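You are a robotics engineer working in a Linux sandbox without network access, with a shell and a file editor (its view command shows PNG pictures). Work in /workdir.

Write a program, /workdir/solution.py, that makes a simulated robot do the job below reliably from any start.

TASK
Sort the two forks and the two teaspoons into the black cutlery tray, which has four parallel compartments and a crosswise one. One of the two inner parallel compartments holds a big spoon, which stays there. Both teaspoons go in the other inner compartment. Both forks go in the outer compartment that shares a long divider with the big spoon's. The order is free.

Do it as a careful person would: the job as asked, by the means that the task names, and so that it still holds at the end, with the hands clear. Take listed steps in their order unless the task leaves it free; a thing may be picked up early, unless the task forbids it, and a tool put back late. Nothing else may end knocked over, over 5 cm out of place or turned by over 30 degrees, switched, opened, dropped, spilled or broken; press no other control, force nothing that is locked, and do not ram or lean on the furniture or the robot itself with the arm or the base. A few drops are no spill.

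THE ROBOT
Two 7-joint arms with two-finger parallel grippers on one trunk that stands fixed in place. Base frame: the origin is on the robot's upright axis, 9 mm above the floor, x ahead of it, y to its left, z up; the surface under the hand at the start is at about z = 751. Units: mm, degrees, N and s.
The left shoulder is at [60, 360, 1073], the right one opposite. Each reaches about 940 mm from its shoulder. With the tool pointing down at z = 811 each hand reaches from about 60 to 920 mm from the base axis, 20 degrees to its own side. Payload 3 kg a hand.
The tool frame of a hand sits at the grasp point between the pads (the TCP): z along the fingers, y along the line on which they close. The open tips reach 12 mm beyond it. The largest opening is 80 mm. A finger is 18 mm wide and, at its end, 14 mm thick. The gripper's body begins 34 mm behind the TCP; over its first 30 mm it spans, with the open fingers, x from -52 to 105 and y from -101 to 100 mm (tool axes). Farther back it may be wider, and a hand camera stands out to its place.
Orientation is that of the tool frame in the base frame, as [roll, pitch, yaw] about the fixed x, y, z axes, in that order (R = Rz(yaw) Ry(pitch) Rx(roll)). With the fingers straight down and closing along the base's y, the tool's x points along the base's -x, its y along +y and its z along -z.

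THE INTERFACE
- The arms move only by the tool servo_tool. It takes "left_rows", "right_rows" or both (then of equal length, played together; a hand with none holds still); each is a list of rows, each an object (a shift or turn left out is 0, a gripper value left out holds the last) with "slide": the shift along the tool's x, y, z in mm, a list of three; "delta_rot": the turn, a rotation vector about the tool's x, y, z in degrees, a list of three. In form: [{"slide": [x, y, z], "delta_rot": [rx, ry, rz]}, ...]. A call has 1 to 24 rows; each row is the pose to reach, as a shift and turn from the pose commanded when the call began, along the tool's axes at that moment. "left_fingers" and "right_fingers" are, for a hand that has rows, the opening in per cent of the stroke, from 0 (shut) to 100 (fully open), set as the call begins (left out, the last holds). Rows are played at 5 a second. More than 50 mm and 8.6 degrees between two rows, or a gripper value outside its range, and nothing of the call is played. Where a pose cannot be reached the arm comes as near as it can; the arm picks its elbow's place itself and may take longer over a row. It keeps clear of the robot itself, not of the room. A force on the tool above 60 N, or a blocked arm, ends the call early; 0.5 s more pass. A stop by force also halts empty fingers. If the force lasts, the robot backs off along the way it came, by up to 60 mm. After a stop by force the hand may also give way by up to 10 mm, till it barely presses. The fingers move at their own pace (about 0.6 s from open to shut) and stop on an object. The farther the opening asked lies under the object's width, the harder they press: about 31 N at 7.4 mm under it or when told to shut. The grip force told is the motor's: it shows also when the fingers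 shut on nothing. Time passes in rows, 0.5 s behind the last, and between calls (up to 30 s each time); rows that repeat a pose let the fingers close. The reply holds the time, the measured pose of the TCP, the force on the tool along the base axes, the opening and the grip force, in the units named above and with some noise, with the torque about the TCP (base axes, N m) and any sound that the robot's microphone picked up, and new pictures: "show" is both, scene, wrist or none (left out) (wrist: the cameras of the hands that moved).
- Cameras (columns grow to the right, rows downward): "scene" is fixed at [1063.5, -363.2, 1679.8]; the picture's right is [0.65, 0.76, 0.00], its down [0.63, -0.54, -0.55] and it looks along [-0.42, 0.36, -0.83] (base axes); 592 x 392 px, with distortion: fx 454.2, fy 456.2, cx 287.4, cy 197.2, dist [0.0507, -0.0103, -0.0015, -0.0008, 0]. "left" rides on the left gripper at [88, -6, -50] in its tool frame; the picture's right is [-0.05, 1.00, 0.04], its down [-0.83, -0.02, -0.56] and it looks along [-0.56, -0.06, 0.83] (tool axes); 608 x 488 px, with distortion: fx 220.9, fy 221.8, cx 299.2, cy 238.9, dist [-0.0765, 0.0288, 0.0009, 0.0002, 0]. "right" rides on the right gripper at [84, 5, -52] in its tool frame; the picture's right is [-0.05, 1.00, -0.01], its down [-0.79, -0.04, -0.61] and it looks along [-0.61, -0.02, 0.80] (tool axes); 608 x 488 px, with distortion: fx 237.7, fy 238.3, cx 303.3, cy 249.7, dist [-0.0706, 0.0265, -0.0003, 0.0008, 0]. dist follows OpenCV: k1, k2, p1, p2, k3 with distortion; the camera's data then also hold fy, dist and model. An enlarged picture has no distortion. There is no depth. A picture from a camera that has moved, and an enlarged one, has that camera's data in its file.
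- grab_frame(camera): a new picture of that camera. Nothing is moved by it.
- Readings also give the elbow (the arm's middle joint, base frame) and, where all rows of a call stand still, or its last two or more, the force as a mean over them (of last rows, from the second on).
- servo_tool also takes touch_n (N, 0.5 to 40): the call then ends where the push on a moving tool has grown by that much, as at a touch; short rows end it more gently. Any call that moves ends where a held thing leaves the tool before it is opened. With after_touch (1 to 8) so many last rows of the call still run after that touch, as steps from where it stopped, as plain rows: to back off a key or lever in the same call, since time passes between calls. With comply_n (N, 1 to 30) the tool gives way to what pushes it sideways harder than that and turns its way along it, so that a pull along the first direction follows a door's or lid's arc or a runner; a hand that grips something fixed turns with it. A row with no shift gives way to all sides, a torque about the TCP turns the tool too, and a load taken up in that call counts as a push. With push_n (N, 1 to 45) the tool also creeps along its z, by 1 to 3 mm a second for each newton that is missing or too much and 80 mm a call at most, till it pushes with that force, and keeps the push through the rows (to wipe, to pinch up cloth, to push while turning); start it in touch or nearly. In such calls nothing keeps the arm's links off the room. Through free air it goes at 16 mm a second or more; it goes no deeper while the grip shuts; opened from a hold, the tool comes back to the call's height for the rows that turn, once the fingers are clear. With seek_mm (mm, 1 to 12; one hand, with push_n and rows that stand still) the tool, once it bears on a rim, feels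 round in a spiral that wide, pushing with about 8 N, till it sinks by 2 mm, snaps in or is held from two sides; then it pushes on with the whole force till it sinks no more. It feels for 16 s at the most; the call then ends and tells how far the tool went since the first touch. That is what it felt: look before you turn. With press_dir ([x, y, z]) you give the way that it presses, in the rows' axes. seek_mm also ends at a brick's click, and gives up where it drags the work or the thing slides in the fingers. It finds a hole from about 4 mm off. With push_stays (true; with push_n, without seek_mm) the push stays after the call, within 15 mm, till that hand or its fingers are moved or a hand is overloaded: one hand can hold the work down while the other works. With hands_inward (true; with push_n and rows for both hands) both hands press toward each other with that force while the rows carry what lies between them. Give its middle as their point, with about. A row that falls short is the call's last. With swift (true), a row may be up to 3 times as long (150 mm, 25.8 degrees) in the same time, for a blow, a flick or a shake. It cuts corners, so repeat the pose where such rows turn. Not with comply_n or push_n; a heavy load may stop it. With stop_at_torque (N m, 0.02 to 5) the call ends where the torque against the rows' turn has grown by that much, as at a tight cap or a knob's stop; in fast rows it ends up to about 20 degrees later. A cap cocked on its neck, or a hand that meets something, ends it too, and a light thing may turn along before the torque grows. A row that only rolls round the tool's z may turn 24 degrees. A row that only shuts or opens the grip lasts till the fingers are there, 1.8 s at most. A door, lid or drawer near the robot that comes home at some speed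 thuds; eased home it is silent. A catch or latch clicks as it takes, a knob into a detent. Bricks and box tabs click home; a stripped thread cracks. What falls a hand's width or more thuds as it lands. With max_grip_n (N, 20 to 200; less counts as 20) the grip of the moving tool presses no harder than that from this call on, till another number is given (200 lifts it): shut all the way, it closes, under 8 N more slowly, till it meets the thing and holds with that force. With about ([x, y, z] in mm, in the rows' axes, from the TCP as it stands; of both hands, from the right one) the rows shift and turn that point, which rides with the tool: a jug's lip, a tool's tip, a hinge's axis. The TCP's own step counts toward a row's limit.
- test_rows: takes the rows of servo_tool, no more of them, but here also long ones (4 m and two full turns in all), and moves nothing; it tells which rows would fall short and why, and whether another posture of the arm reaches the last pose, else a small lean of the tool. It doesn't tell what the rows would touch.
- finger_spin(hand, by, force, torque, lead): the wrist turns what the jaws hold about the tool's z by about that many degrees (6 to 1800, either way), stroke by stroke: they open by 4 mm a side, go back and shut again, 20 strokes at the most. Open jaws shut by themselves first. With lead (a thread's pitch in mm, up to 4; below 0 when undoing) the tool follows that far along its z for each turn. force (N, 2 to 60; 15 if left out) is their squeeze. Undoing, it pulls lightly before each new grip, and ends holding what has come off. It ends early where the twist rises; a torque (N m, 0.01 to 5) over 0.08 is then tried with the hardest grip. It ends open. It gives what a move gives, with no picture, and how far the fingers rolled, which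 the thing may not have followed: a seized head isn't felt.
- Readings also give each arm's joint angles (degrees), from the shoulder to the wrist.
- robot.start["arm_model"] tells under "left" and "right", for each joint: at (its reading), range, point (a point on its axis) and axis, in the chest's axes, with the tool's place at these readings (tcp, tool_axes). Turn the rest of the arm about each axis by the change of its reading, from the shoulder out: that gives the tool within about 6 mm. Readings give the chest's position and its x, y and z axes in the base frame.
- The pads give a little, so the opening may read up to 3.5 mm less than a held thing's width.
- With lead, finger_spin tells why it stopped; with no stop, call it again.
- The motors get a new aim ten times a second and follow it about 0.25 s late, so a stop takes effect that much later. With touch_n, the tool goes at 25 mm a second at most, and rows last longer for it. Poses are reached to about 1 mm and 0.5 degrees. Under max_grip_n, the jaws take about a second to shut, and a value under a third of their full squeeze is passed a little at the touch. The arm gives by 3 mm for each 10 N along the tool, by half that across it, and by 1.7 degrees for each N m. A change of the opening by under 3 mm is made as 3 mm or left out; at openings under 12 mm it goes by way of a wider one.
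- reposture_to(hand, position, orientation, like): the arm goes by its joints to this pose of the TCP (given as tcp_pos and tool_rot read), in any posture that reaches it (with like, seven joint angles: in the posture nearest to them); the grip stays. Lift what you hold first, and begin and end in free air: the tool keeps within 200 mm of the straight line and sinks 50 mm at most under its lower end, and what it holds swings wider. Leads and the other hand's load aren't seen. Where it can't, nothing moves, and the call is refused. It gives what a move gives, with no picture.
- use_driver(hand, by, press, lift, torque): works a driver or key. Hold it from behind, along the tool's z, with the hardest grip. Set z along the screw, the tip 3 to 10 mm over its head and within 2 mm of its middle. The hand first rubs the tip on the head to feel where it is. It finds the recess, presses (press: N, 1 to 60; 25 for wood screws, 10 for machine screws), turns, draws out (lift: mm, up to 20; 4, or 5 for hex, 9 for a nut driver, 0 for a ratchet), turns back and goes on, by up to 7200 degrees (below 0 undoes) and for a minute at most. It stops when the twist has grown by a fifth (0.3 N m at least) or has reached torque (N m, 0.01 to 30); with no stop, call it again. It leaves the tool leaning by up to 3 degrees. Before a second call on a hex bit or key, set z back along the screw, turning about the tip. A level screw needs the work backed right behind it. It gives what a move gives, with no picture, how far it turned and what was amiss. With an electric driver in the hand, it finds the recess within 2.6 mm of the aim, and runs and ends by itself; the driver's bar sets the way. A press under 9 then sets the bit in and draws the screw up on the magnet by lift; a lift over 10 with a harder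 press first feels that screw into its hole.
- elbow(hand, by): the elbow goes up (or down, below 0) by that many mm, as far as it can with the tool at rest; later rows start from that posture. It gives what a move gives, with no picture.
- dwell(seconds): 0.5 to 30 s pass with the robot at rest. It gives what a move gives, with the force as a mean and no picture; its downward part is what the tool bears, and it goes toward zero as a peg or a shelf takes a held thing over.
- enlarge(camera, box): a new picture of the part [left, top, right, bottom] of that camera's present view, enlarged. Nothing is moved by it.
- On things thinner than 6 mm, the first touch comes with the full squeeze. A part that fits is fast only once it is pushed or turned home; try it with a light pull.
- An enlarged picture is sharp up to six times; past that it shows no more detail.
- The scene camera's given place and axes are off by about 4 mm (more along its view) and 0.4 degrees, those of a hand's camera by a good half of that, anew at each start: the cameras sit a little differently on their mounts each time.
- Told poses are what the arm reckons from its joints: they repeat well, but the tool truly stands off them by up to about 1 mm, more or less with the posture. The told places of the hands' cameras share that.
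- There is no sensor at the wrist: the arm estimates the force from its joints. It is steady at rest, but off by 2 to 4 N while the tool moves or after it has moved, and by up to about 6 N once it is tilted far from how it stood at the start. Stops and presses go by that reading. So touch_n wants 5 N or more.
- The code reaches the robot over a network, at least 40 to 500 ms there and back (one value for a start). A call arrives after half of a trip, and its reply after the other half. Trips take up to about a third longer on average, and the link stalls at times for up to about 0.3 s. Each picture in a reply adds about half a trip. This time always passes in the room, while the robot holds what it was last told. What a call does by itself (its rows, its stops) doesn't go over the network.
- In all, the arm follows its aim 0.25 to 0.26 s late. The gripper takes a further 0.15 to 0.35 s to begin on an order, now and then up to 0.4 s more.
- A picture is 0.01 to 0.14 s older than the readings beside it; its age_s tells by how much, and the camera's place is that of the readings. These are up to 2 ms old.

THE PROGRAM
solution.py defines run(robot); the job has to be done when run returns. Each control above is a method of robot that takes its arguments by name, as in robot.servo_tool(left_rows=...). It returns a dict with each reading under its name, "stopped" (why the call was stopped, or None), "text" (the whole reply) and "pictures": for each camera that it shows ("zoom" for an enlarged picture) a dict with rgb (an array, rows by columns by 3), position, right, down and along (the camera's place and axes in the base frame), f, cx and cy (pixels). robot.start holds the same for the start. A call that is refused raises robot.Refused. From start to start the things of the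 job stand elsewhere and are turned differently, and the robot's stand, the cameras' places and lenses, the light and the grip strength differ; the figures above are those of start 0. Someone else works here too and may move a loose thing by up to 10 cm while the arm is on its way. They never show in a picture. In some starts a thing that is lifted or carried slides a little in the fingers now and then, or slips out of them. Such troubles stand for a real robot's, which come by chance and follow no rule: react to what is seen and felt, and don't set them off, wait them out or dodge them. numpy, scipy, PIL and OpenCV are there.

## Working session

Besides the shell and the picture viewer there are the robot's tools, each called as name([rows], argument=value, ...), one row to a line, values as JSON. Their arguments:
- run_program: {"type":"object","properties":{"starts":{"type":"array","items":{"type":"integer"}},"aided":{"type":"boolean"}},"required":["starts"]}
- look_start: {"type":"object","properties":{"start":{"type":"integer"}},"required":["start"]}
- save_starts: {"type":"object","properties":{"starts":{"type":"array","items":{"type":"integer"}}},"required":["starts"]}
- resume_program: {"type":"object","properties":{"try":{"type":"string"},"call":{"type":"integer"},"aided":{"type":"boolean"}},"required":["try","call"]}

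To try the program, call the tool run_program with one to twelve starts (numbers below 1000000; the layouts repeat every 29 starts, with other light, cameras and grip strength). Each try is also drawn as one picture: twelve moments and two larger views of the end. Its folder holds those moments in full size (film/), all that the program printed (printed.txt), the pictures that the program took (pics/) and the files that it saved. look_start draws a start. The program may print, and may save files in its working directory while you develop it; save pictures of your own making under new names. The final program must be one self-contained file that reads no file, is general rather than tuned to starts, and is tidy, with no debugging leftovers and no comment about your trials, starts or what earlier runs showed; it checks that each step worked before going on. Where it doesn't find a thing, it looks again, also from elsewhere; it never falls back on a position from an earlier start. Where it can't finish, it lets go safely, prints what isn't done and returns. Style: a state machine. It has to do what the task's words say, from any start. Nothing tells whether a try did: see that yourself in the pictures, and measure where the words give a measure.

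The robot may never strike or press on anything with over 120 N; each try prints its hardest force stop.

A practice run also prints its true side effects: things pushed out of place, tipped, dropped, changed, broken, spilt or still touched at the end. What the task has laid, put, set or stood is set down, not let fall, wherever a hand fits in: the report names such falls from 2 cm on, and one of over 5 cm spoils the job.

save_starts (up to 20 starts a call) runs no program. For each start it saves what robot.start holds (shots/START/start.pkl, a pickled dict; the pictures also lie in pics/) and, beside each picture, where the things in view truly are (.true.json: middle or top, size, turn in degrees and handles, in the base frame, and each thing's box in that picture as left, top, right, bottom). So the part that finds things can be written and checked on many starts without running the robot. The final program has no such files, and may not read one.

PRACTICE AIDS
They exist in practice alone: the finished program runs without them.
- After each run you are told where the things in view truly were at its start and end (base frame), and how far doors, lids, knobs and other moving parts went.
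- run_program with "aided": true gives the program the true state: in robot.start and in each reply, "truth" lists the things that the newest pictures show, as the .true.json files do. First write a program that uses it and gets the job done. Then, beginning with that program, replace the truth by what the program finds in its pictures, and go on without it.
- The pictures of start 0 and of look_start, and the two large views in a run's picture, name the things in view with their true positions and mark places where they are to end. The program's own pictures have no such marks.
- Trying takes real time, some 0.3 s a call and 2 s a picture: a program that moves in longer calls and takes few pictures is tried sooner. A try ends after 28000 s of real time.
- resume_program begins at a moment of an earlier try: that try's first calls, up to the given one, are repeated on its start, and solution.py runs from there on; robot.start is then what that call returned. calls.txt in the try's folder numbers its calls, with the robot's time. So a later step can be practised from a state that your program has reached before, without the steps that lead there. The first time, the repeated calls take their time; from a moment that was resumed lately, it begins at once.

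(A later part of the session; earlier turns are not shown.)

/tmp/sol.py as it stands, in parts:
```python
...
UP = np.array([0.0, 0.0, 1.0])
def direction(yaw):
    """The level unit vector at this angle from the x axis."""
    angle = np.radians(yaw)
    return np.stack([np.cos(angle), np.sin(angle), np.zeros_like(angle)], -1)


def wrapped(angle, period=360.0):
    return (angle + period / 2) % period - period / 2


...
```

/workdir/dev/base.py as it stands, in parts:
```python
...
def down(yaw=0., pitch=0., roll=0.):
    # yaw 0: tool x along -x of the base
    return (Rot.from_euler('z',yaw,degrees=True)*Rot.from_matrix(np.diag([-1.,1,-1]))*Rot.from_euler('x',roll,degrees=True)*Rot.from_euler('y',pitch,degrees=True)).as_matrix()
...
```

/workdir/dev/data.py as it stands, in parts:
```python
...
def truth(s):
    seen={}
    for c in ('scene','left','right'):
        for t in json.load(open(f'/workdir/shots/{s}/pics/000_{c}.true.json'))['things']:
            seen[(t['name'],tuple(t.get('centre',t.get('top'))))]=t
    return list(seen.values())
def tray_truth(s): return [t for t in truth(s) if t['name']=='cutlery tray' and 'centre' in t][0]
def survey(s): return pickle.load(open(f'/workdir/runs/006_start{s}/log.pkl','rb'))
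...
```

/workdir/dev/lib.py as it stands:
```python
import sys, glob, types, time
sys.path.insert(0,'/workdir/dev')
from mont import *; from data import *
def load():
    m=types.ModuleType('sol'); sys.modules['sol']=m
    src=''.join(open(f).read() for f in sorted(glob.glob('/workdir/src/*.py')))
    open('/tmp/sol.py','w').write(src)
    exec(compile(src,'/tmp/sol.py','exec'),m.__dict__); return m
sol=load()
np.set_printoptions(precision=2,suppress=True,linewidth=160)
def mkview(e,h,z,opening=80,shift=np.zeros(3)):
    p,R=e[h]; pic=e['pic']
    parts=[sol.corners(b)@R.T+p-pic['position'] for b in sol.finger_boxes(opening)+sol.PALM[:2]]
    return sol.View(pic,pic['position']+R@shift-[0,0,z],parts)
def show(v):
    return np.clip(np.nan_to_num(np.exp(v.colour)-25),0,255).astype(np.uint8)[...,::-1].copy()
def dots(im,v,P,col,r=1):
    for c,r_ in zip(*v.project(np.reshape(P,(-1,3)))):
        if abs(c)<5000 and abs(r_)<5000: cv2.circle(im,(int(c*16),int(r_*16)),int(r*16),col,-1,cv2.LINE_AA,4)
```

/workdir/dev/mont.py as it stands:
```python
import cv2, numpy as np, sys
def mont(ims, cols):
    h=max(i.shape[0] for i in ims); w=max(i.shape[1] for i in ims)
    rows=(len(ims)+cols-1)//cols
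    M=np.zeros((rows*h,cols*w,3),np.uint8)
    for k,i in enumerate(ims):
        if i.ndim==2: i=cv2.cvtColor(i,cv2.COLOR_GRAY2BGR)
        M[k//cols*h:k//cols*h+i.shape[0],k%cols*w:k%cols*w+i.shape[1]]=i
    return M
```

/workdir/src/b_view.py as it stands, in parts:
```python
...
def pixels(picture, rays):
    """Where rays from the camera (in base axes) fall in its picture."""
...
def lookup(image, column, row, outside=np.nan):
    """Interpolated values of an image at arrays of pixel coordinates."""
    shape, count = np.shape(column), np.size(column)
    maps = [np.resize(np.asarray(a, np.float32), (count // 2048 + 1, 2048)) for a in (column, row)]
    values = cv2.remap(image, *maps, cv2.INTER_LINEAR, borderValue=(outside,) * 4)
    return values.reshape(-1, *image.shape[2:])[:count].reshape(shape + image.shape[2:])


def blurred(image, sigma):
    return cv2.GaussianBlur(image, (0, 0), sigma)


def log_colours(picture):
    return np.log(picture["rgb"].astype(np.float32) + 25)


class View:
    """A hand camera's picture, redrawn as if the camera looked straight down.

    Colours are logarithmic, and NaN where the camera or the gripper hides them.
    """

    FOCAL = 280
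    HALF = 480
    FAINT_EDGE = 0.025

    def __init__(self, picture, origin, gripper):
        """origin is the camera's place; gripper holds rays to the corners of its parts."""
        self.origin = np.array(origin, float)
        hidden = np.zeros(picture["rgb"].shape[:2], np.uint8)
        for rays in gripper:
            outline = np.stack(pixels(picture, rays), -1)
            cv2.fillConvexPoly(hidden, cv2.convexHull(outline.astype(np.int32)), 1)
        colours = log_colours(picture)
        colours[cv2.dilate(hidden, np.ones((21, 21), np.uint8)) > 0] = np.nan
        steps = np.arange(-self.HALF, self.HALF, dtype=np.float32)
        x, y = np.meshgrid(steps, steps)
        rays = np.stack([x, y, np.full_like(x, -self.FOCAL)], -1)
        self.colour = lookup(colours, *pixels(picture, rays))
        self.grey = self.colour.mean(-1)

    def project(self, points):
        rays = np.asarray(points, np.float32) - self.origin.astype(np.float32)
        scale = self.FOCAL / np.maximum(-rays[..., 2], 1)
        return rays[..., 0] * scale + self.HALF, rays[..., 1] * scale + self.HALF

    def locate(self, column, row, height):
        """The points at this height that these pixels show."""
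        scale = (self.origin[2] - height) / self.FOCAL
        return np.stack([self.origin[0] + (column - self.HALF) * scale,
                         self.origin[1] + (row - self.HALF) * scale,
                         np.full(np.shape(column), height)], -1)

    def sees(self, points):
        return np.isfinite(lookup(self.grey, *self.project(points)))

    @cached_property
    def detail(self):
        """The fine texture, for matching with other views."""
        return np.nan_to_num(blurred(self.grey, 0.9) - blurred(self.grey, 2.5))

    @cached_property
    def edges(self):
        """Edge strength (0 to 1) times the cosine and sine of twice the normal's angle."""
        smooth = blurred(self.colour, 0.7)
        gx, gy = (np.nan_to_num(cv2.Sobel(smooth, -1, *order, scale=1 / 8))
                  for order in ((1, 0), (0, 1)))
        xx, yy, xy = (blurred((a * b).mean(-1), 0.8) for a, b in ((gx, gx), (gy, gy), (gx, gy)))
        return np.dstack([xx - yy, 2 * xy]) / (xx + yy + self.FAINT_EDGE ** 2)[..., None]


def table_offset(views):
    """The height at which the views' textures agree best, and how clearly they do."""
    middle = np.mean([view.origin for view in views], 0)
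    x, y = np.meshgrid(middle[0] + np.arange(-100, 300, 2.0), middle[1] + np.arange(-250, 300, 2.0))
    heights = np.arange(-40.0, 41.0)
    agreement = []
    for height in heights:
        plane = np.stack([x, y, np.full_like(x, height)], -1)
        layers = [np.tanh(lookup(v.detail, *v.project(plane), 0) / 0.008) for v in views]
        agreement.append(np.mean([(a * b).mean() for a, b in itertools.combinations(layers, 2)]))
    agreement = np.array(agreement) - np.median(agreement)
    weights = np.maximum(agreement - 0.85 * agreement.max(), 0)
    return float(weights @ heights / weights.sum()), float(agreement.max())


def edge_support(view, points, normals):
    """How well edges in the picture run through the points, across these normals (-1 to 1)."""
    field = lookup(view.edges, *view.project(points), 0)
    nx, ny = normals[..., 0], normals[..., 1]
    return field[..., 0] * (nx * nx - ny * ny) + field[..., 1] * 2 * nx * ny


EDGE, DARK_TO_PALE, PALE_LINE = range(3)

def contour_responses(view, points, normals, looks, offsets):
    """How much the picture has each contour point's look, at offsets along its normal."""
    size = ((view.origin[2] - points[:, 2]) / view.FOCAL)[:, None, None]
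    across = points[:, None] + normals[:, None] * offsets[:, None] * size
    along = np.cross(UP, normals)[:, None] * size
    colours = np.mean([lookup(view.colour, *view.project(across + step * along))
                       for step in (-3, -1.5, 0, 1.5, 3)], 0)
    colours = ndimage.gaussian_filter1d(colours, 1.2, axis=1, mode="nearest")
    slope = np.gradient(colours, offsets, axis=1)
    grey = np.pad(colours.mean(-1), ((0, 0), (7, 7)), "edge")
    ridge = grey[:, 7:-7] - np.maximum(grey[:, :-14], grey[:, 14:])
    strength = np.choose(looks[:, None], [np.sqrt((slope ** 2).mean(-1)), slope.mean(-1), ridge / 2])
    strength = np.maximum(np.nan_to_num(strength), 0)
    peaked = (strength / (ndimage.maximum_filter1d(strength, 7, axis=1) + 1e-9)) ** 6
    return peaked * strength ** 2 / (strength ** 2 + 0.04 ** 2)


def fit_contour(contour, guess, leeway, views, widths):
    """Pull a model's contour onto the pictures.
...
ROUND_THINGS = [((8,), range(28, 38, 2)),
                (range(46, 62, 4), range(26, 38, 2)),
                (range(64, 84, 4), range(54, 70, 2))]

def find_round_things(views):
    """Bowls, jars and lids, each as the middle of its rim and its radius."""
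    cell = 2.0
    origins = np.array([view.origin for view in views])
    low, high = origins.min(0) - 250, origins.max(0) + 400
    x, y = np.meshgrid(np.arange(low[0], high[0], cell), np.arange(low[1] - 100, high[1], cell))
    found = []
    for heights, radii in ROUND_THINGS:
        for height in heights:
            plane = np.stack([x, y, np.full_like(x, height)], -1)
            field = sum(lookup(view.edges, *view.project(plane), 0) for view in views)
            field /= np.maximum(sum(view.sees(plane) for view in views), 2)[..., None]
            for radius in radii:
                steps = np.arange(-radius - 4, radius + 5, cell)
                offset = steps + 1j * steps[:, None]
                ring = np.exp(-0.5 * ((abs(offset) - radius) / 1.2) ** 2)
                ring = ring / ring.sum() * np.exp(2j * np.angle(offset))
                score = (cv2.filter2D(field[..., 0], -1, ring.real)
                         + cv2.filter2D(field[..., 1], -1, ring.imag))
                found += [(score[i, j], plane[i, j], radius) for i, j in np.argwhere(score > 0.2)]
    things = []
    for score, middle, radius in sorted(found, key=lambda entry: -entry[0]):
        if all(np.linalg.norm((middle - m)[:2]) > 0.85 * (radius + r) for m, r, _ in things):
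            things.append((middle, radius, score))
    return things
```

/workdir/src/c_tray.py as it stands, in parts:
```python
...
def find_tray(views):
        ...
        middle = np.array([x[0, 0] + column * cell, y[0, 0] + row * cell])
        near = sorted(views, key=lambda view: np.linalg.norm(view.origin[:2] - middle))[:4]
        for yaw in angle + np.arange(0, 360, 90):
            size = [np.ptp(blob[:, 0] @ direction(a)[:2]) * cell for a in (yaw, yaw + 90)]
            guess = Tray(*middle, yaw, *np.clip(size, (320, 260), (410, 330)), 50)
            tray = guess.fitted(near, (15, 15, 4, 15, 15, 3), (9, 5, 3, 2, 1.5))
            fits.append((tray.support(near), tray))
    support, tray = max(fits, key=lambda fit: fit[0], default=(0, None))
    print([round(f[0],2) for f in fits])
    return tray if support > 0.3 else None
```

```bash
cd /workdir; python3 - <<'E'
s=open('src/b_view.py').read()
s=s[:s.index('def find_round_things')]
s+='''def round_things(views, around):
    """Points on the tops of the bowls, jars and lids around a place."""
    cell = 2.0
    steps = np.arange(-260, 261, cell)
    x, y = np.meshgrid(around[0] + steps, around[1] + steps)
    spokes = direction(np.arange(0.0, 360.0, 6.0))
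    tops = [np.zeros((0, 3))]
    for heights, radii in ROUND_THINGS:
        rims = []
        for height in heights:
            plane = np.stack([x, y, np.full_like(x, height)], -1)
            field = sum(lookup(view.edges, *view.project(plane), 0) for view in views)
            field /= np.maximum(sum(view.sees(plane) for view in views), 1.5)[..., None]
            for radius in radii:
                score = ring_score(field, radius / cell)
                peaks = (score > 0.2) & (score == cv2.dilate(score, np.ones((9, 9))))
                for middle in plane[peaks]:
                    support = shared_support(views, middle + radius * spokes, spokes, 1.5)
                    rims.append((np.percentile(support, 40), middle, radius))
        taken = []
        for support, middle, radius in sorted(rims, key=lambda rim: -rim[0]):
            if support > 0.15 and all(np.linalg.norm(middle - other) > 1.6 * radius for other in taken):
                taken.append(middle)
                DBG.append((support, middle, radius))
                tops += [middle + r * spokes for r in np.arange(radius + 3, 0, -10)]
    return np.vstack(tops)

DBG=[]

def ring_score(field, radius):
    """For each cell of an edge field, how well a circle about it is supported."""
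    steps = np.arange(-int(radius) - 2, int(radius) + 3)
    offset = steps + 1j * steps[:, None]
    ring = np.exp(-0.5 * ((abs(offset) - radius) / 0.6) ** 2)
    ring = ring / ring.sum() * np.exp(2j * np.angle(offset))
    return (cv2.filter2D(field[..., 0], -1, ring.real.astype(np.float32))
            + cv2.filter2D(field[..., 1], -1, ring.imag.astype(np.float32)))


'''
s=s.replace('''EDGE, DARK_TO_PALE''','''def shared_support(views, points, normals, fewest=1.0):
    """The mean edge support over the views that see each point."""
    total = sum(edge_support(view, points, normals) for view in views)
    return total / np.maximum(sum(view.sees(points) for view in views), fewest)


EDGE, DARK_TO_PALE''',1)
open('src/b_view.py','w').write(s)
s=open('src/c_tray.py').read().replace("    print([round(f[0],2) for f in fits])\n","")
open('src/c_tray.py','w').write(s)
E
cat > src/d_piece.py <<'E'
# ---------------------------------------------------------------- the cutlery

class Kind:
    """A kind of cutlery: its possible lengths and its shape, in shares of its length.

    A piece's own x runs from its middle toward its head, and its z up from what it lies on.
    """

    def __init__(self, name, lengths, neck, profile, tines=()):
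        """profile lists x, half the width and the height; tines lists their edges' y."""
        self.name, self.lengths = name, lengths
        self.profile = np.array(profile).T
        x = np.linspace(-0.485, 0.485, 40)
        flare = (self.half_width(x + 0.012) - self.half_width(x - 0.012)) / 0.024
        rows = [(a, side * self.half_width(a), -b, side) for a, b in zip(x, flare) for side in (1, -1)]
        rows += [(a, side * y, 0, 1) for a in x[x > 0.28][::2] for y in tines for side in (1, -1)]
        rows += [(-0.5, y, -1, 0) for y in (-0.006, 0, 0.006)]
        x, y, nx, ny = np.array(rows).T
        self.outline = np.stack([x, y, self.height(x)], -1)
        self.normals = np.stack([nx, ny, 0 * nx], -1) / np.hypot(nx, ny)[:, None]
        self.parts = [x < -0.2, (x >= -0.2) & (x < neck), (x >= neck) & (x < neck + 0.13), x >= neck + 0.13]

    def half_width(self, x):
        return np.interp(x, self.profile[0], self.profile[1])

    def height(self, x):
        return np.interp(x, self.profile[0], self.profile[2])

    def turned_over(self, points):
        """Own points of a piece that lies face down, its neck next to the ground."""
        x, y, z = points.T
        ground = np.interp(x, (-0.5, 0.5), (0.015, 0.125))
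        return np.stack([x, y, ground - z + 0.008], -1)


SPOON_PROFILE = [(-0.5, 0.008, 0.011), (-0.48, 0.024, 0.01), (-0.42, 0.027, 0.007),
                 (-0.29, 0.025, 0.021), (0, 0.016, 0.075), (0.14, 0.012, 0.093),
                 (0.17, 0.02, 0.085), (0.215, 0.068, 0.078), (0.27, 0.096, 0.074),
                 (0.335, 0.104, 0.072), (0.415, 0.086, 0.072), (0.47, 0.05, 0.072),
                 (0.5, 0.014, 0.072)]
FORK_PROFILE = [(-0.5, 0.008, 0.013), (-0.48, 0.024, 0.011), (-0.43, 0.028, 0.008),
                (-0.26, 0.025, 0.019), (0, 0.015, 0.05), (0.08, 0.012, 0.06),
                (0.115, 0.018, 0.06), (0.17, 0.045, 0.047), (0.22, 0.061, 0.028),
                (0.265, 0.061, 0.013), (0.33, 0.06, 0.005), (0.38, 0.06, 0.018),
                (0.5, 0.058, 0.106)]
FORK = Kind("fork", (186, 204), 0.1, FORK_PROFILE, tines=(0.012, 0.024, 0.047))
TEASPOON = Kind("teaspoon", (140,), 0.16, SPOON_PROFILE)
BIG_SPOON = Kind("big spoon", (189,), 0.16, SPOON_PROFILE)
KINDS = (FORK, TEASPOON, BIG_SPOON)


@dataclass(frozen=True)
class Piece:
    """A piece of cutlery. z is that of its ground under its middle; slope lifts its head."""

    kind: Kind
    x: float
    y: float
    z: float
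    yaw: float
    slope: float
    length: float
    face_up: bool = True
    score: float = 0.0

    @property
    def middle(self):
        return np.array([self.x, self.y, self.z])

    @property
    def axes(self):
        return Rotation.from_euler("ZY", (self.yaw, -self.slope), degrees=True).as_matrix().T

    def place(self, own):
        own = own if self.face_up else self.kind.turned_over(own)
        return own * self.length @ self.axes + self.middle

    def spine(self, shares=np.linspace(-0.5, 0.5, 21)):
        shares = np.atleast_1d(shares)
        return self.place(np.stack([shares, 0 * shares, self.kind.height(shares)], -1))

    def contour(self):
        normals = self.kind.normals @ np.array([direction(self.yaw), direction(self.yaw + 90), UP])
        return self.place(self.kind.outline), normals, np.full(len(normals), EDGE)

    def fitted(self, views, leeway, widths):
        def moved(values):
            return Piece(self.kind, *values, self.face_up)

        guess = (self.x, self.y, self.z, self.yaw, self.slope, self.length)
        piece = moved(fit_contour(lambda values, _: moved(values).contour(), guess, leeway, views, widths))
        return replace(piece, score=piece.support(views))

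    def support(self, views, claimed=()):
        """How well the pictures show the piece, leaving out edges that other pieces claim."""
        points, normals, _ = self.contour()
        support = shared_support(views, points, normals)
        for other in claimed:
            gaps = np.linalg.norm(points[:, None, :2] - other.contour()[0][:, :2], axis=-1)
            support[gaps.min(1) < 4] *= 0.2
        beyond = self.place(self.kind.outline[:16]) - 0.25 * self.length * self.axes[0]
        runs_on = shared_support(views, beyond, normals[:16]).mean()
        return float(outline_score(self.kind, support) - 0.3 * max(runs_on, 0))


def outline_score(kind, support):
    """One score for an outline, which is high only where all of its parts show."""
    parts = [np.maximum(support[..., part].mean(-1), 0.02) for part in kind.parts]
    return np.exp(np.mean(np.log(parts), 0))


def handle_spots(view):
    """Pixels that lie on something thin and straight, and its direction there."""
    field = blurred(view.edges, 2.5)
    strength = np.linalg.norm(field, axis=-1)
    crest = strength > 0.9 * cv2.dilate(strength, np.ones((5, 5)))
    row, column = np.nonzero(crest & (strength > 0.25))
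    _, first = np.unique(row // 2 * 4096 + column // 2, return_index=True)
    row, column = row[first], column[first]
    cosine, sine = blurred(view.edges, 5)[row, column].T
    return column, row, np.degrees(np.arctan2(sine, cosine)) / 2 + 90


def guess_pieces(view, template, within, most=3):
    """The likeliest places in one view for a piece that lies like the template."""
    column, row, yaw = view.handle_spots
    middles = view.locate(column, row, template.spine(0.0)[0, 2]) * (1, 1, 0)
    keep = within(middles)
    turns = np.array([-2.5, 0, 2.5, 177.5, 180, 182.5])
    yaw, middles = (yaw[keep, None] + turns).ravel(), np.repeat(middles[keep], len(turns), 0)
    axes = np.stack([direction(yaw), direction(yaw + 90), np.tile(UP, (len(yaw), 1))], 1)
    points, normals, _ = (a.astype(np.float32) for a in template.contour())
    axes = axes.astype(np.float32)
    support = edge_support(view, points @ axes + middles[:, None].astype(np.float32), normals @ axes)
    scores = outline_score(template.kind, support)
    guesses = []
    while len(guesses) < most and len(scores) and scores.max() > 0.2:
        best = scores.argmax()
        x, y, _ = middles[best]
        guesses.append(replace(template, x=x, y=y, yaw=yaw[best], score=scores[best]))
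        alike = abs(wrapped(yaw - yaw[best])) < 20
        scores[alike & (np.linalg.norm(middles - middles[best], axis=1) < 15)] = 0
    return guesses


def same_pose(a, b):
    return (a.kind is b.kind and a.face_up == b.face_up
            and np.linalg.norm(a.spine((-0.5, 0.5)) - b.spine((-0.5, 0.5)), axis=1).max() < 7)


def find_pieces(views, templates, within, threshold=0.3):
    """The pieces that the views show, the clearest first."""
    guesses = []
    for view in views:
        def in_reach(points):
            steep = np.linalg.norm((points - view.origin)[:, :2], axis=1) < view.origin[2]
            return steep & within(points)

        guesses += [guess for template in templates for guess in guess_pieces(view, template, in_reach)]
    distinct = []
    for guess in sorted(guesses, key=lambda piece: -piece.score):
        if len(distinct) < 40 and not any(same_pose(guess, other) for other in distinct):
            distinct.append(guess)
    fits = []
    for guess in distinct:
        near = [view for view in views if view.sees(guess.spine()).mean() > 0.6]
        near = sorted(near, key=lambda view: np.linalg.norm(view.origin - guess.middle))[:3]
        if near:
            fits.append((guess.fitted(near, (8, 8, 3, 4, 2, 4), (3, 2, 1.3)), near))
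    pieces = []
    while fits:
        scores = [piece.support(near, pieces) for piece, near in fits]
        best = int(np.argmax(scores))
        if scores[best] < threshold:
            break
        pieces.append(replace(fits.pop(best)[0], score=scores[best]))
    return pieces


E
python3 - <<'E'
s=open('/workdir/src/d_piece.py').read()
a=s.index('def handle_spots'); b=s.index('def guess_pieces')
f=s[a:b].rstrip().replace('view','self')
open('/workdir/src/d_piece.py','w').write(s[:a]+s[b:])
v=open('/workdir/src/b_view.py').read()
v=v.replace('\n\ndef table_offset','\n    @cached_property\n'+''.join('    '+l+'\n' for l in f.split('\n'))+'\n\ndef table_offset')
open('/workdir/src/b_view.py','w').write(v)
E
cat >> dev/lib.py <<'E'
def cmp(p,T,z):
    n={'big spoon':'spoon'}.get(p.kind.name,p.kind.name)
    t=min([t for t in T if t['name']==n],key=lambda t:np.hypot(t['centre'][0]-p.x,t['centre'][1]-p.y))
    d=p.axes@(p.middle-t['centre']); dy=sol.wrapped(p.yaw-t['yaw'])
    if np.hypot(*d[:2])>20 or abs(dy)>20: return f'[FALSE {n} {p.score:.2f} {p.x:.0f},{p.y:.0f}]'
    return f"[{n[:2]} {p.score:.2f} {d[0]:.0f},{d[1]:.0f} z{p.z-t['foot_top_z'][0]+z:.0f} a{dy:.0f} L{p.length-t['size'][0]:.0f}{'' if p.face_up else ' DOWN'}]"
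E
cat > dev/t.py <<'E'
from lib import *
for s in S:
    L=survey(s); T=tray_truth(s); z=T['foot_top_z'][0]
    for h in('left','right'):
        V=[mkview(L[f'{h}{k}'],h,z) for k in range(4)]
        o,q=sol.table_offset(V[1:])
        for v in V: v.origin[2]-=o
        t=time.time()
        tm=[sol.Piece(k,0,0,1,0,0,l) for k in sol.KINDS for l in k.lengths]
        P=sol.find_pieces(V,tm,lambda p:p[:,0]>0,0.2)
        print(s,h[0],f'{time.time()-t:.1f}s',*[cmp(p,truth(s),z) for p in P[:5]])
E
python3 dev/t.py
```

```text
1 l 4.6s [fo 0.72 -10,-1 z2 a-1 L-7] [fo 0.69 -6,1 z1 a-0 L-1] [sp 0.64 -6,3 z-4 a-1 L3] [FALSE fork 0.60 590,128] [FALSE spoon 0.49 480,-163]
1 r 4.7s [sp 0.73 3,-1 z-4 a-1 L1] [te 0.73 -0,1 z-1 a0 L-2] [FALSE fork 0.57 574,-40] [FALSE fork 0.49 506,-73] [FALSE fork 0.44 485,-98]
2 l 3.8s [FALSE fork 0.67 508,60] [sp 0.64 -19,0 z-2 a1 L2] [FALSE fork 0.51 489,73] [FALSE fork 0.44 796,174] [FALSE fork 0.29 737,179]
2 r 4.1s [sp 0.70 -7,2 z-1 a0 L2] [te 0.69 -7,-0 z0 a-0 L-1] [te 0.62 3,0 z-1 a0 L-1] [FALSE fork 0.56 483,10] [FALSE fork 0.55 575,-127]
3 l 3.4s [sp 0.73 -11,1 z-2 a0 L3] [FALSE fork 0.66 571,86] [FALSE fork 0.53 627,-20] [FALSE fork 0.29 642,63] [FALSE fork 0.26 557,5]
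3 r 3.8s [FALSE spoon 0.67 754,-5] [FALSE fork 0.62 628,-91] [FALSE fork 0.62 563,41] [te 0.52 15,-0 z-1 a1 L-1] [te 0.50 7,2 z0 a1 L-2]
4 l 3.9s [FALSE fork 0.64 540,79] [sp 0.54 17,1 z-2 a1 L-1] [FALSE teaspoon 0.41 728,299] [FALSE fork 0.36 540,8] [FALSE teaspoon 0.33 636,200]
4 r 3.8s [te 0.66 3,0 z1 a0 L-2] [FALSE fork 0.63 673,-114] [FALSE fork 0.62 534,40] [sp 0.51 3,-0 z-1 a0 L1] [FALSE fork 0.47 544,36]
5 l 4.0s [sp 0.72 -6,1 z-0 a-0 L2] [FALSE fork 0.63 663,288] [FALSE fork 0.62 524,191] [FALSE fork 0.42 506,49] [FALSE spoon 0.33 605,128]
5 r 4.1s [te 0.71 3,-5 z0 a1 L-3] [FALSE spoon 0.69 622,79] [FALSE fork 0.68 527,246] [te 0.62 14,3 z-1 a1 L-13] [FALSE fork 0.60 666,76]
6 l 3.6s [FALSE spoon 0.74 739,-28] [fo 0.73 9,-0 z-0 a-0 L-15] [FALSE fork 0.69 561,4] [FALSE fork 0.59 641,-8] [FALSE fork 0.59 672,125]
6 r 4.3s [sp 0.67 -10,-0 z-2 a1 L3] [te 0.64 -8,-1 z-3 a1 L-1] [FALSE fork 0.64 565,-34] [FALSE fork 0.54 547,-121] [FALSE spoon 0.41 727,17]
7 l 4.2s [sp 0.79 -9,1 z-2 a0 L4] [FALSE teaspoon 0.65 662,528] [FALSE fork 0.58 591,319] [FALSE fork 0.53 473,181] [FALSE spoon 0.45 765,232]
7 r 3.8s [te 0.81 -2,-2 z1 a0 L-2] [sp 0.75 15,4 z-1 a0 L2] [te 0.74 2,4 z1 a-0 L-1] [FALSE fork 0.60 627,-66] [FALSE fork 0.59 502,65]
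11 l 4.3s [fo 0.76 1,5 z-1 a0 L-4] [te 0.72 7,4 z1 a-0 L-2] [sp 0.68 3,-2 z-2 a-0 L2] [FALSE fork 0.57 752,131] [FALSE fork 0.52 564,135]
11 r 3.9s [te 0.80 1,-1 z-1 a0 L-1] [te 0.71 2,1 z1 a1 L-2] [sp 0.57 -10,1 z-1 a-1 L0] [FALSE fork 0.56 605,-62] [FALSE fork 0.47 452,135]
13 l 4.1s [sp 0.71 14,-0 z-2 a1 L2] [te 0.69 5,-0 z0 a0 L-1] [FALSE fork 0.67 575,52] [fo 0.66 -1,1 z0 a0 L-10] [fo 0.64 -10,0 z-0 a-0 L3]
13 r 4.1s [te 0.84 1,-3 z-0 a-0 L-2] [te 0.77 6,4 z-1 a0 L-2] [sp 0.67 15,3 z-4 a-0 L4] [FALSE fork 0.67 571,106] [FALSE fork 0.65 693,-174]
16 l 3.4s [fo 0.72 -0,1 z-0 a0 L-6] [sp 0.70 14,-2 z-2 a1 L-2] [FALSE spoon 0.62 496,-89] [fo 0.60 11,1 z1 a-0 L-8] [FALSE fork 0.56 578,157]
16 r 3.8s [te 0.76 4,1 z1 a0 L-1] [te 0.72 18,-1 z-1 a0 L-2] [sp 0.67 -9,-0 z-1 a-0 L2] [FALSE fork 0.65 505,38] [FALSE fork 0.60 635,-152]
```

```bash
cd /workdir; python3 - <<'E'
s=open('src/b_view.py').read()
a=s.index('class View:'); b=s.index('def table_offset')
s=s[:a]+'''class View:
    """A hand camera's picture, redrawn as if the camera looked straight down.

    Colours are logarithmic, and NaN where the picture ends or the gripper hides them.
    """

    FAINT_EDGE = 0.02

    def __init__(self, picture, origin, gripper):
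        """origin is the camera's place; gripper holds rays to the corners of its parts."""
        self.origin = np.array(origin, float)
        self.focal = float(np.clip(self.origin[2] / 0.8, 40, 280))
        self.half = int(1.8 * self.focal)
        hidden = np.zeros(picture["rgb"].shape[:2], np.uint8)
        for rays in gripper:
            outline = np.stack(pixels(picture, rays), -1)
            cv2.fillConvexPoly(hidden, cv2.convexHull(outline.astype(np.int32)), 1)
        colours = blurred(log_colours(picture), 0.5 * picture["f"] / self.focal)
        colours[cv2.dilate(hidden, np.ones((13, 13), np.uint8)) > 0] = np.nan
        steps = np.arange(-self.half, self.half, dtype=np.float32)
        x, y = np.meshgrid(steps, steps)
        rays = np.stack([x, y, np.full_like(x, -self.focal)], -1)
        self.colour = lookup(colours, *pixels(picture, rays))
        self.grey = self.colour.mean(-1)

    def project(self, points):
        rays = np.asarray(points, np.float32) - self.origin.astype(np.float32)
        scale = self.focal / np.maximum(-rays[..., 2], 1)
        return rays[..., 0] * scale + self.half, rays[..., 1] * scale + self.half

    def locate(self, column, row, height):
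        """The points at this height that these pixels show."""
        scale = (self.origin[2] - height) / self.focal
        return np.stack([self.origin[0] + (column - self.half) * scale,
                         self.origin[1] + (row - self.half) * scale,
                         np.full(np.shape(column), height)], -1)

    def sees(self, points):
        return np.isfinite(lookup(self.grey, *self.project(points)))

    @cached_property
    def detail(self):
        """The fine texture, for matching with other views."""
        return np.nan_to_num(blurred(self.grey, 0.8) - blurred(self.grey, 2.5))

    @cached_property
    def edges(self):
        """Edge strength (0 to 1) times the cosine and the sine of twice the normal's angle.

        A third layer is 1 wherever the view shows anything.
        """
        smooth = blurred(self.colour, 0.5)
        gx, gy = (np.nan_to_num(cv2.Sobel(smooth, -1, *order, scale=1 / 8))
                  for order in ((1, 0), (0, 1)))
        xx, yy, xy = (blurred((a * b).mean(-1), 0.9) for a, b in ((gx, gx), (gy, gy), (gx, gy)))
        scale = np.sqrt((xx + yy) * cv2.dilate(xx + yy, np.ones((5, 5)))) + self.FAINT_EDGE ** 2
        return np.dstack([(xx - yy) / scale, 2 * xy / scale, np.isfinite(smooth[..., 0])])

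    @cached_property
    def streaks(self):
        """Pixels that lie on something straight, and its direction there."""
        strength = np.linalg.norm(blurred(self.edges, 3)[..., :2], axis=-1)
        crest = strength > 0.8 * cv2.dilate(strength, np.ones((5, 5)))
        row, column = (2 * index for index in np.nonzero((crest & (strength > 0.18))[::2, ::2]))
        cosine, sine, _ = blurred(self.edges, 6)[row, column].T
        return column, row, np.degrees(np.arctan2(sine, cosine)) / 2 + 90


'''+s[b:]
a=s.index('def edge_support'); b=s.index('EDGE, DARK_TO_PALE')
s=s[:a]+'''def edges_at(views, points, fewest=1.0):
    """The views' mean edge field at the points, as complex numbers, and whether any sees them."""
    total = sum(lookup(view.edges, *view.project(points), 0) for view in views)
    return (total[..., 0] + 1j * total[..., 1]) / np.maximum(total[..., 2], fewest), total[..., 2] > 0.5


'''+s[b:]
s=s.replace('view.FOCAL','view.focal')
s=s.replace('''            field = sum(lookup(view.edges, *view.project(plane), 0) for view in views)
            field /= np.maximum(sum(view.sees(plane) for view in views), 1.5)[..., None]
''','''            field, _ = edges_at(views, plane, 1.5)
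''').replace('''                    support = shared_support(views, middle + radius * spokes, spokes, 1.5)
''','''                    support = (edges_at(views, middle + radius * spokes, 1.5)[0] / radial).real
''').replace('''    tops = [np.zeros''','''    radial = (spokes[:, 0] + 1j * spokes[:, 1]) ** 2
    tops = [np.zeros''').replace('field[..., 0], -1, ring','field.real, -1, ring').replace('field[..., 1], -1, ring','field.imag, -1, ring')
open('src/b_view.py','w').write(s)
E
cat > src/d_piece.py <<'E'
# ---------------------------------------------------------------- the cutlery

class Kind:
    """A kind of cutlery: its range of lengths and its shape, in shares of its length.

    A piece's own x runs from its middle toward its head, and its z up from what it lies on.
    Probes are points at which edges of a given direction are looked for. They come in
    groups: four on the outline, and three beside it that should find nothing.
    """

    def __init__(self, name, lengths, profile, shoulders, tines=()):
        """profile lists x, half the width and the height; tines lists their edges' y."""
        self.name, self.lengths = name, lengths
        self.profile = np.array(profile).T
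        head = self.sides(shoulders[1] + 0.03, 0.485, 8)
        head += [(x, side * y, self.height(x), -1) for x in (0.31, 0.38, 0.45)
                 for y in tines for side in (1, -1)]
        tip, widest = self.half_width(0.49), self.half_width(0.3)
        groups = [
            self.sides(-0.485, -0.22, 8) + [(-0.5, y, 0.01, 1) for y in (-0.005, 0.005)],
            self.sides(-0.18, shoulders[0] - 0.05, 8),
            [(x, y, z, 1j * np.sign(c.imag)) for x, y, z, c in self.sides(*shoulders, 6)],
            head,
            [(x, y, 0.01, -1) for x in np.linspace(-0.66, -0.53, 5) for y in (-0.025, 0.025)],
            [(x, y * tip, self.height(0.5), -1) for x in (0.53, 0.57, 0.61) for y in (-1, -0.3, 0.3, 1)],
            [(x, y * widest, 0.04, -1) for x in np.linspace(-0.1, 0.08, 5) for y in (-1, 1)],
        ]
        probes = np.array([probe for group in groups for probe in group], np.complex64)
        self.probes, self.directions = probes[:, :3].real, probes[:, 3]
        self.groups = np.repeat(np.eye(len(groups), dtype=np.float32), [len(g) for g in groups], 0)

    def half_width(self, x):
        return np.interp(x, self.profile[0], self.profile[1])

    def height(self, x):
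        return np.interp(x, self.profile[0], self.profile[2])

    def sides(self, start, end, count):
        """Probes on both sides of a stretch of the outline."""
        probes = []
        for x in np.linspace(start, end, count):
            flare = (self.half_width(x + 0.012) - self.half_width(x - 0.012)) / 0.024
            for side in (1, -1):
                normal = complex(-flare, side)
                probes.append((x, side * self.half_width(x), self.height(x), (normal / abs(normal)) ** 2))
        return probes

    def scores(self, poses, face_up, views, claimed=None):
        """How well the views show a piece at each pose (0 to 1), apart from claimed outlines."""
        points = posed(self.probes, poses, face_up)
        field, seen = edges_at(views, points)
        turn = np.exp(2j * np.radians(poses[:, 3:4])).astype(np.complex64)
        support = (field * np.conj(self.directions * turn)).real
        if claimed is not None:
            gaps = np.linalg.norm(points[..., None, :2] - claimed[:, :2], axis=-1)
            support[gaps.min(-1) < 3] = 0
        counts = np.maximum(seen @ self.groups, 0.6 * self.groups.sum(0))
        end, neck, shoulders, head, past_end, past_head, flanks = np.maximum(support @ self.groups / counts, 0).T
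        parts = [end - 0.8 * past_end, neck - 0.5 * flanks, shoulders, head - 0.8 * past_head]
        return np.prod(np.maximum(parts, 0) + 0.02, 0) ** 0.25


def posed(own, poses, face_up):
    """Own points of a piece at each of the poses (x, y, z, yaw, slope, length)."""
    poses = np.asarray(poses, np.float32)
    x, y, z = np.asarray(own, np.float32).T
    if not face_up:
        z = 0.078 + 0.11 * x - z
    yaw, slope, length = np.radians(poses[:, 3:4]), np.radians(poses[:, 4:5]), poses[:, 5:6]
    ahead = x * np.cos(slope) - z * np.sin(slope)
    return poses[:, None, :3] + np.stack([length * (ahead * np.cos(yaw) - y * np.sin(yaw)),
                                          length * (ahead * np.sin(yaw) + y * np.cos(yaw)),
                                          length * (x * np.sin(slope) + z * np.cos(slope))], -1)


SPOON_PROFILE = [(-0.5, 0.008, 0.011), (-0.48, 0.024, 0.01), (-0.42, 0.027, 0.007),
                 (-0.29, 0.025, 0.021), (0, 0.016, 0.075), (0.14, 0.012, 0.093),
                 (0.17, 0.02, 0.085), (0.215, 0.068, 0.078), (0.27, 0.096, 0.074),
                 (0.335, 0.104, 0.072), (0.415, 0.086, 0.072), (0.47, 0.05, 0.072),
                 (0.5, 0.014, 0.072)]
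FORK_PROFILE = [(-0.5, 0.008, 0.013), (-0.48, 0.024, 0.011), (-0.43, 0.028, 0.008),
                (-0.26, 0.025, 0.019), (0, 0.015, 0.05), (0.08, 0.012, 0.06),
                (0.115, 0.018, 0.06), (0.17, 0.045, 0.047), (0.22, 0.061, 0.028),
                (0.265, 0.061, 0.013), (0.33, 0.06, 0.005), (0.38, 0.06, 0.018),
                (0.5, 0.058, 0.106)]
FORK = Kind("fork", (176, 215), FORK_PROFILE, (0.115, 0.2), tines=(0.017, 0.047))
TEASPOON = Kind("teaspoon", (130, 150), SPOON_PROFILE, (0.18, 0.265))
BIG_SPOON = Kind("big spoon", (176, 202), SPOON_PROFILE, (0.18, 0.265))
KINDS = (FORK, TEASPOON, BIG_SPOON)


@dataclass(frozen=True)
class Piece:
    """A piece of cutlery. z is that of its ground under its middle; slope lifts its head."""

    kind: Kind
    x: float
    y: float
    z: float
    yaw: float
    slope: float
    length: float
    face_up: bool = True
    score: float = 0.0

    @property
    def pose(self):
        return np.array([self.x, self.y, self.z, self.yaw, self.slope, self.length])

    @property
    def middle(self):
        return self.pose[:3]

    def points(self, shares, side):
        shares = np.atleast_1d(shares)
        own = np.stack([shares, side * self.kind.half_width(shares), self.kind.height(shares)], -1)
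        return posed(own, [self.pose], self.face_up)[0].astype(float)

    def spine(self, shares=tuple(np.linspace(-0.5, 0.5, 21))):
        return self.points(shares, 0)

    def outline(self):
        return np.vstack([self.points(np.linspace(-0.5, 0.5, 60), side) for side in (1, -1)])

    def fitted(self, views, leeway, rounds=8):
        """The pose near this one that the views support best.

        leeway is how far it may be off: along, across, in z, yaw, slope and length.
        """
        basis = np.diag(np.array(leeway, float))
        basis[:2, :3] = leeway[0] * direction(self.yaw), leeway[1] * direction(self.yaw + 90)
        random = np.random.default_rng(0)
        mean, spread = np.zeros(6), np.eye(6)
        for _ in range(rounds):
            steps = np.vstack([mean, random.multivariate_normal(mean, spread, 200)])
            poses = self.pose + steps @ basis
            poses[:, 5] = np.clip(poses[:, 5], *self.kind.lengths)
            scores = self.kind.scores(poses, self.face_up, views)
            order = np.argsort(0.002 * (steps ** 2).sum(1) - scores)
            mean, spread = steps[order[:12]].mean(0), 0.2 * spread + np.cov(steps[order[:16]].T)
        return Piece(self.kind, *poses[order[0]], self.face_up, float(scores[order[0]]))


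def lying(kind, z=1.0, slope=0.0, face_up=True):
    """A template for pieces of this kind that lie this way, wherever they are."""
    return Piece(kind, 0, 0, z, 0, slope, np.mean(kind.lengths), face_up)


def guess_pieces(view, template, within):
    """The likeliest poses in one view for a piece that lies like the template."""
    column, row, yaw = view.streaks
    middles = view.locate(column, row, template.spine(0.0)[0, 2])
    keep = within(middles) & (np.hypot(column - view.half, row - view.half) < 1.2 * view.focal)
    turns = np.array([-2.5, 0, 2.5, 177.5, 180, 182.5])
    poses = np.tile(template.pose, (keep.sum() * len(turns), 1))
    poses[:, :2] = np.repeat(middles[keep, :2], len(turns), 0)
    poses[:, 3] = (yaw[keep, None] + turns).ravel()
    scores = template.kind.scores(poses, template.face_up, [view]) if keep.any() else np.zeros(1)
    guesses = []
    while len(guesses) < 5 and scores.max() > 0.2:
        best = poses[scores.argmax()]
        guesses.append(Piece(template.kind, *best, template.face_up, float(scores.max())))
        alike = abs(wrapped(poses[:, 3] - best[3])) < 15
        scores[alike & (np.linalg.norm(poses[:, :2] - best[:2], axis=1) < 15)] = 0
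    return guesses


def same_pose(a, b):
    gaps = np.linalg.norm(a.spine((-0.5, 0.5)) - b.spine((-0.5, 0.5)), axis=1)
    return a.kind is b.kind and a.face_up == b.face_up and gaps.max() < 10


def find_pieces(views, templates, within, threshold=0.35):
    """The pieces that the views show, the clearest first."""
    guesses = [guess for view in views for template in templates
               for guess in guess_pieces(view, template, within)]
    distinct = []
    for guess in sorted(guesses, key=lambda piece: -piece.score):
        if len(distinct) < 36 and not any(same_pose(guess, other) for other in distinct):
            distinct.append(guess)
    fits = []
    for guess in distinct:
        near = [view for view in views if view.sees(guess.spine()).mean() > 0.6]
        near = sorted(near, key=lambda view: np.linalg.norm(view.origin - guess.middle))[:3]
        if near:
            fits.append((guess.fitted(near, (5, 2, 3, 2, 2, 8)), near))
    pieces = []
    while fits:
        claimed = np.vstack([piece.outline() for piece in pieces]) if pieces else None
        scores = [fit.kind.scores(fit.pose[None], fit.face_up, near, claimed)[0] for fit, near in fits]
        best = int(np.argmax(scores))
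        if scores[best] < threshold:
            break
        pieces.append(replace(fits.pop(best)[0], score=float(scores[best])))
    return pieces


E
sed -i 's/tm=\[.*/tm=[sol.lying(k) for k in sol.KINDS]/' dev/t.py; sed -i 's/>20 or abs(dy)>20/>20 or abs(sol.wrapped(dy,360 if n!="spoon" else 360))>20/' dev/lib.py; python3 dev/t.py
```

```text
Traceback (most recent call last):
  File "/workdir/dev/t.py", line 11, in <module>
    print(s,h[0],f'{time.time()-t:.1f}s',*[cmp(p,truth(s),z) for p in P[:5]])
                                           ~~~^^^^^^^^^^^^^^
  File "/workdir/dev/lib.py", line 23, in cmp
    d=p.axes@(p.middle-t['centre']); dy=sol.wrapped(p.yaw-t['yaw'])
      ^^^^^^
AttributeError: 'Piece' object has no attribute 'axes'
```

```bash
cd /workdir; sed -i 's/d=p.axes@/d=np.array([sol.direction(p.yaw),sol.direction(p.yaw+90)])@/' dev/lib.py; python3 dev/t.py
```

```text
1 l 7.0s [sp 0.58 -5,3 z-5 a-1 L9] [fo 0.57 0,1 z1 a-1 L1] [fo 0.51 -3,-1 z2 a-1 L-3] [FALSE teaspoon 0.36 482,22] [FALSE spoon 0.32 507,-152]
1 r 7.7s [fo 0.63 -1,4 z-0 a0 L-3] [te 0.63 -2,1 z-1 a0 L0] [sp 0.57 -1,-1 z-4 a-1 L4] [te 0.44 -2,0 z-3 a-1 L1] [fo 0.44 -1,-4 z1 a-1 L-4]
2 l 6.7s [te 0.59 -12,2 z-0 a-0 L-5] [sp 0.54 -3,1 z-2 a2 L-0] [fo 0.45 -2,1 z-3 a1 L-3] [FALSE teaspoon 0.42 1037,246] [FALSE fork 0.38 902,75]
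2 r 6.6s [te 0.58 1,0 z0 a0 L2] [sp 0.56 0,2 z0 a0 L-1] [te 0.52 1,0 z-2 a-0 L2] [fo 0.50 -1,2 z1 a0 L-3] [FALSE teaspoon 0.40 565,222]
3 l 6.6s [sp 0.54 -2,1 z-0 a1 L2] [te 0.44 -5,-0 z-4 a0 L-8] [FALSE fork 0.44 933,45] [fo 0.43 -1,-1 z-0 a-0 L1] [fo 0.39 2,0 z0 a-2 L5]
3 r 5.9s [sp 0.54 -1,2 z-1 a0 L0] [te 0.50 1,2 z-1 a1 L2] [te 0.43 -2,1 z-4 a2 L-4] [FALSE fork 0.35 584,64] [FALSE spoon 0.32 832,-129]
4 l 8.2s [sp 0.51 -4,1 z-4 a1 L4] [fo 0.50 1,1 z0 a0 L-3] [fo 0.49 -4,6 z-1 a0 L-10] [FALSE fork 0.35 538,-3] [FALSE fork 0.34 960,14]
4 r 7.4s [te 0.57 -2,0 z1 a0 L2] [sp 0.52 -1,-3 z-5 a-1 L-8] [te 0.48 -1,-0 z2 a1 L-2] [fo 0.36 3,-3 z1 a7 L-14] [FALSE fork 0.36 551,40]
5 l 6.9s [sp 0.60 -2,1 z-2 a-0 L8] [fo 0.51 -1,1 z-1 a1 L-5] [FALSE teaspoon 0.47 1042,406] [fo 0.38 1,-0 z-0 a0 L0] [FALSE spoon 0.32 836,170]
5 r 6.0s [te 0.61 -1,-6 z0 a1 L-0] [sp 0.58 -6,-1 z-3 a0 L2] [te 0.52 -4,3 z-1 a-0 L-10] [FALSE teaspoon 0.37 944,-620] [FALSE spoon 0.34 833,210]
6 l 5.8s [fo 0.60 1,1 z-2 a0 L-5] [sp 0.59 -1,1 z-1 a2 L4] [fo 0.58 -6,-0 z-1 a-1 L-10] [FALSE fork 0.36 557,-78] [FALSE teaspoon 0.35 744,-49]
6 r 7.4s [te 0.58 -2,-2 z-4 a1 L3] [sp 0.48 -0,0 z-1 a1 L3] [te 0.48 -8,-1 z-3 a-2 L-10] [fo 0.46 -5,4 z3 a-1 L-20] [fo 0.38 -3,-1 z-1 a-0 L-7]
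7 l 6.9s [fo 0.65 -4,-1 z-2 a-0 L-6] [sp 0.63 -2,1 z-3 a0 L7] [te 0.59 2,-2 z3 a-1 L-2] [fo 0.58 0,1 z-2 a-0 L0] [FALSE spoon 0.51 1041,458]
7 r 7.0s [te 0.75 -3,-2 z0 a0 L-0] [sp 0.66 -2,4 z-1 a-0 L7] [te 0.65 1,4 z1 a0 L0] [FALSE fork 0.35 745,170] [FALSE teaspoon 0.30 508,17]
11 l 6.3s [fo 0.63 -1,5 z0 a0 L-5] [te 0.59 2,4 z1 a-1 L1] [sp 0.51 4,-2 z-2 a-0 L4] [te 0.42 5,-0 z3 a-1 L-6] [fo 0.38 5,-3 z-2 a-1 L-6]
11 r 6.4s [te 0.70 -0,-1 z-2 a0 L0] [te 0.62 -1,1 z1 a0 L-1] [FALSE teaspoon 0.39 730,208] [sp 0.38 -1,1 z-3 a-2 L3] [FALSE fork 0.34 619,16]
13 l 6.3s [fo 0.59 1,-0 z-1 a-1 L0] [sp 0.59 -0,-0 z-1 a0 L1] [te 0.59 -1,-1 z-1 a-0 L3] [fo 0.50 -7,1 z-1 a1 L-4] [FALSE spoon 0.44 1073,338]
13 r 7.1s [te 0.72 -5,-3 z-1 a-0 L-1] [te 0.71 -2,5 z-2 a0 L-0] [sp 0.50 9,4 z-1 a2 L-7] [FALSE teaspoon 0.37 1068,-292] [FALSE teaspoon 0.37 670,271]
16 l 5.3s [FALSE teaspoon 0.57 1032,315] [sp 0.56 -1,-2 z-2 a2 L-5] [fo 0.53 -4,2 z-1 a0 L-1] [fo 0.46 -1,1 z1 a-0 L-4] [FALSE fork 0.35 566,35]
16 r 6.7s [te 0.64 -1,-1 z-1 a0 L-1] [te 0.63 -0,1 z0 a-0 L-1] [fo 0.55 -5,-0 z2 a1 L-6] [sp 0.51 -0,-1 z-1 a-0 L5] [FALSE fork 0.35 690,71]
```

```bash
cd /workdir; cat > dev/t.py <<'E'
from lib import *
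ims=[]
for s,h in ((5,'right'),(11,'left'),(2,'left'),(6,'left'),(13,'right'),(16,'left')):
    L=survey(s); acc=[]
    for k in range(4):
        e=L[f'{h}{k}']; p,R=e[h]; pic=e['pic']
        Y,Z=np.meshgrid(np.arange(-70,70,.2),np.arange(22,-14,-.2))
        rays=np.stack([Y*0+8.75,Y,Z],-1)@R.T+p-pic['position']
        acc.append(sol.lookup(pic['rgb'].astype(np.float32),*sol.pixels(pic,rays),0))
    im=np.mean(acc,0).astype(np.uint8)[...,::-1].copy()
    for y in(-55,-50,-45,-40,40,45,50,55):
        for z in(12.8,5,0,-5): cv2.circle(im,(int((y+70)*5),int((22-z)*5)),1,(0,0,255),-1)
    ims.append(im)
cv2.imwrite('/workdir/view/a.png',mont(ims,2))
E
python3 dev/t.py
```

```text
(no output)
```

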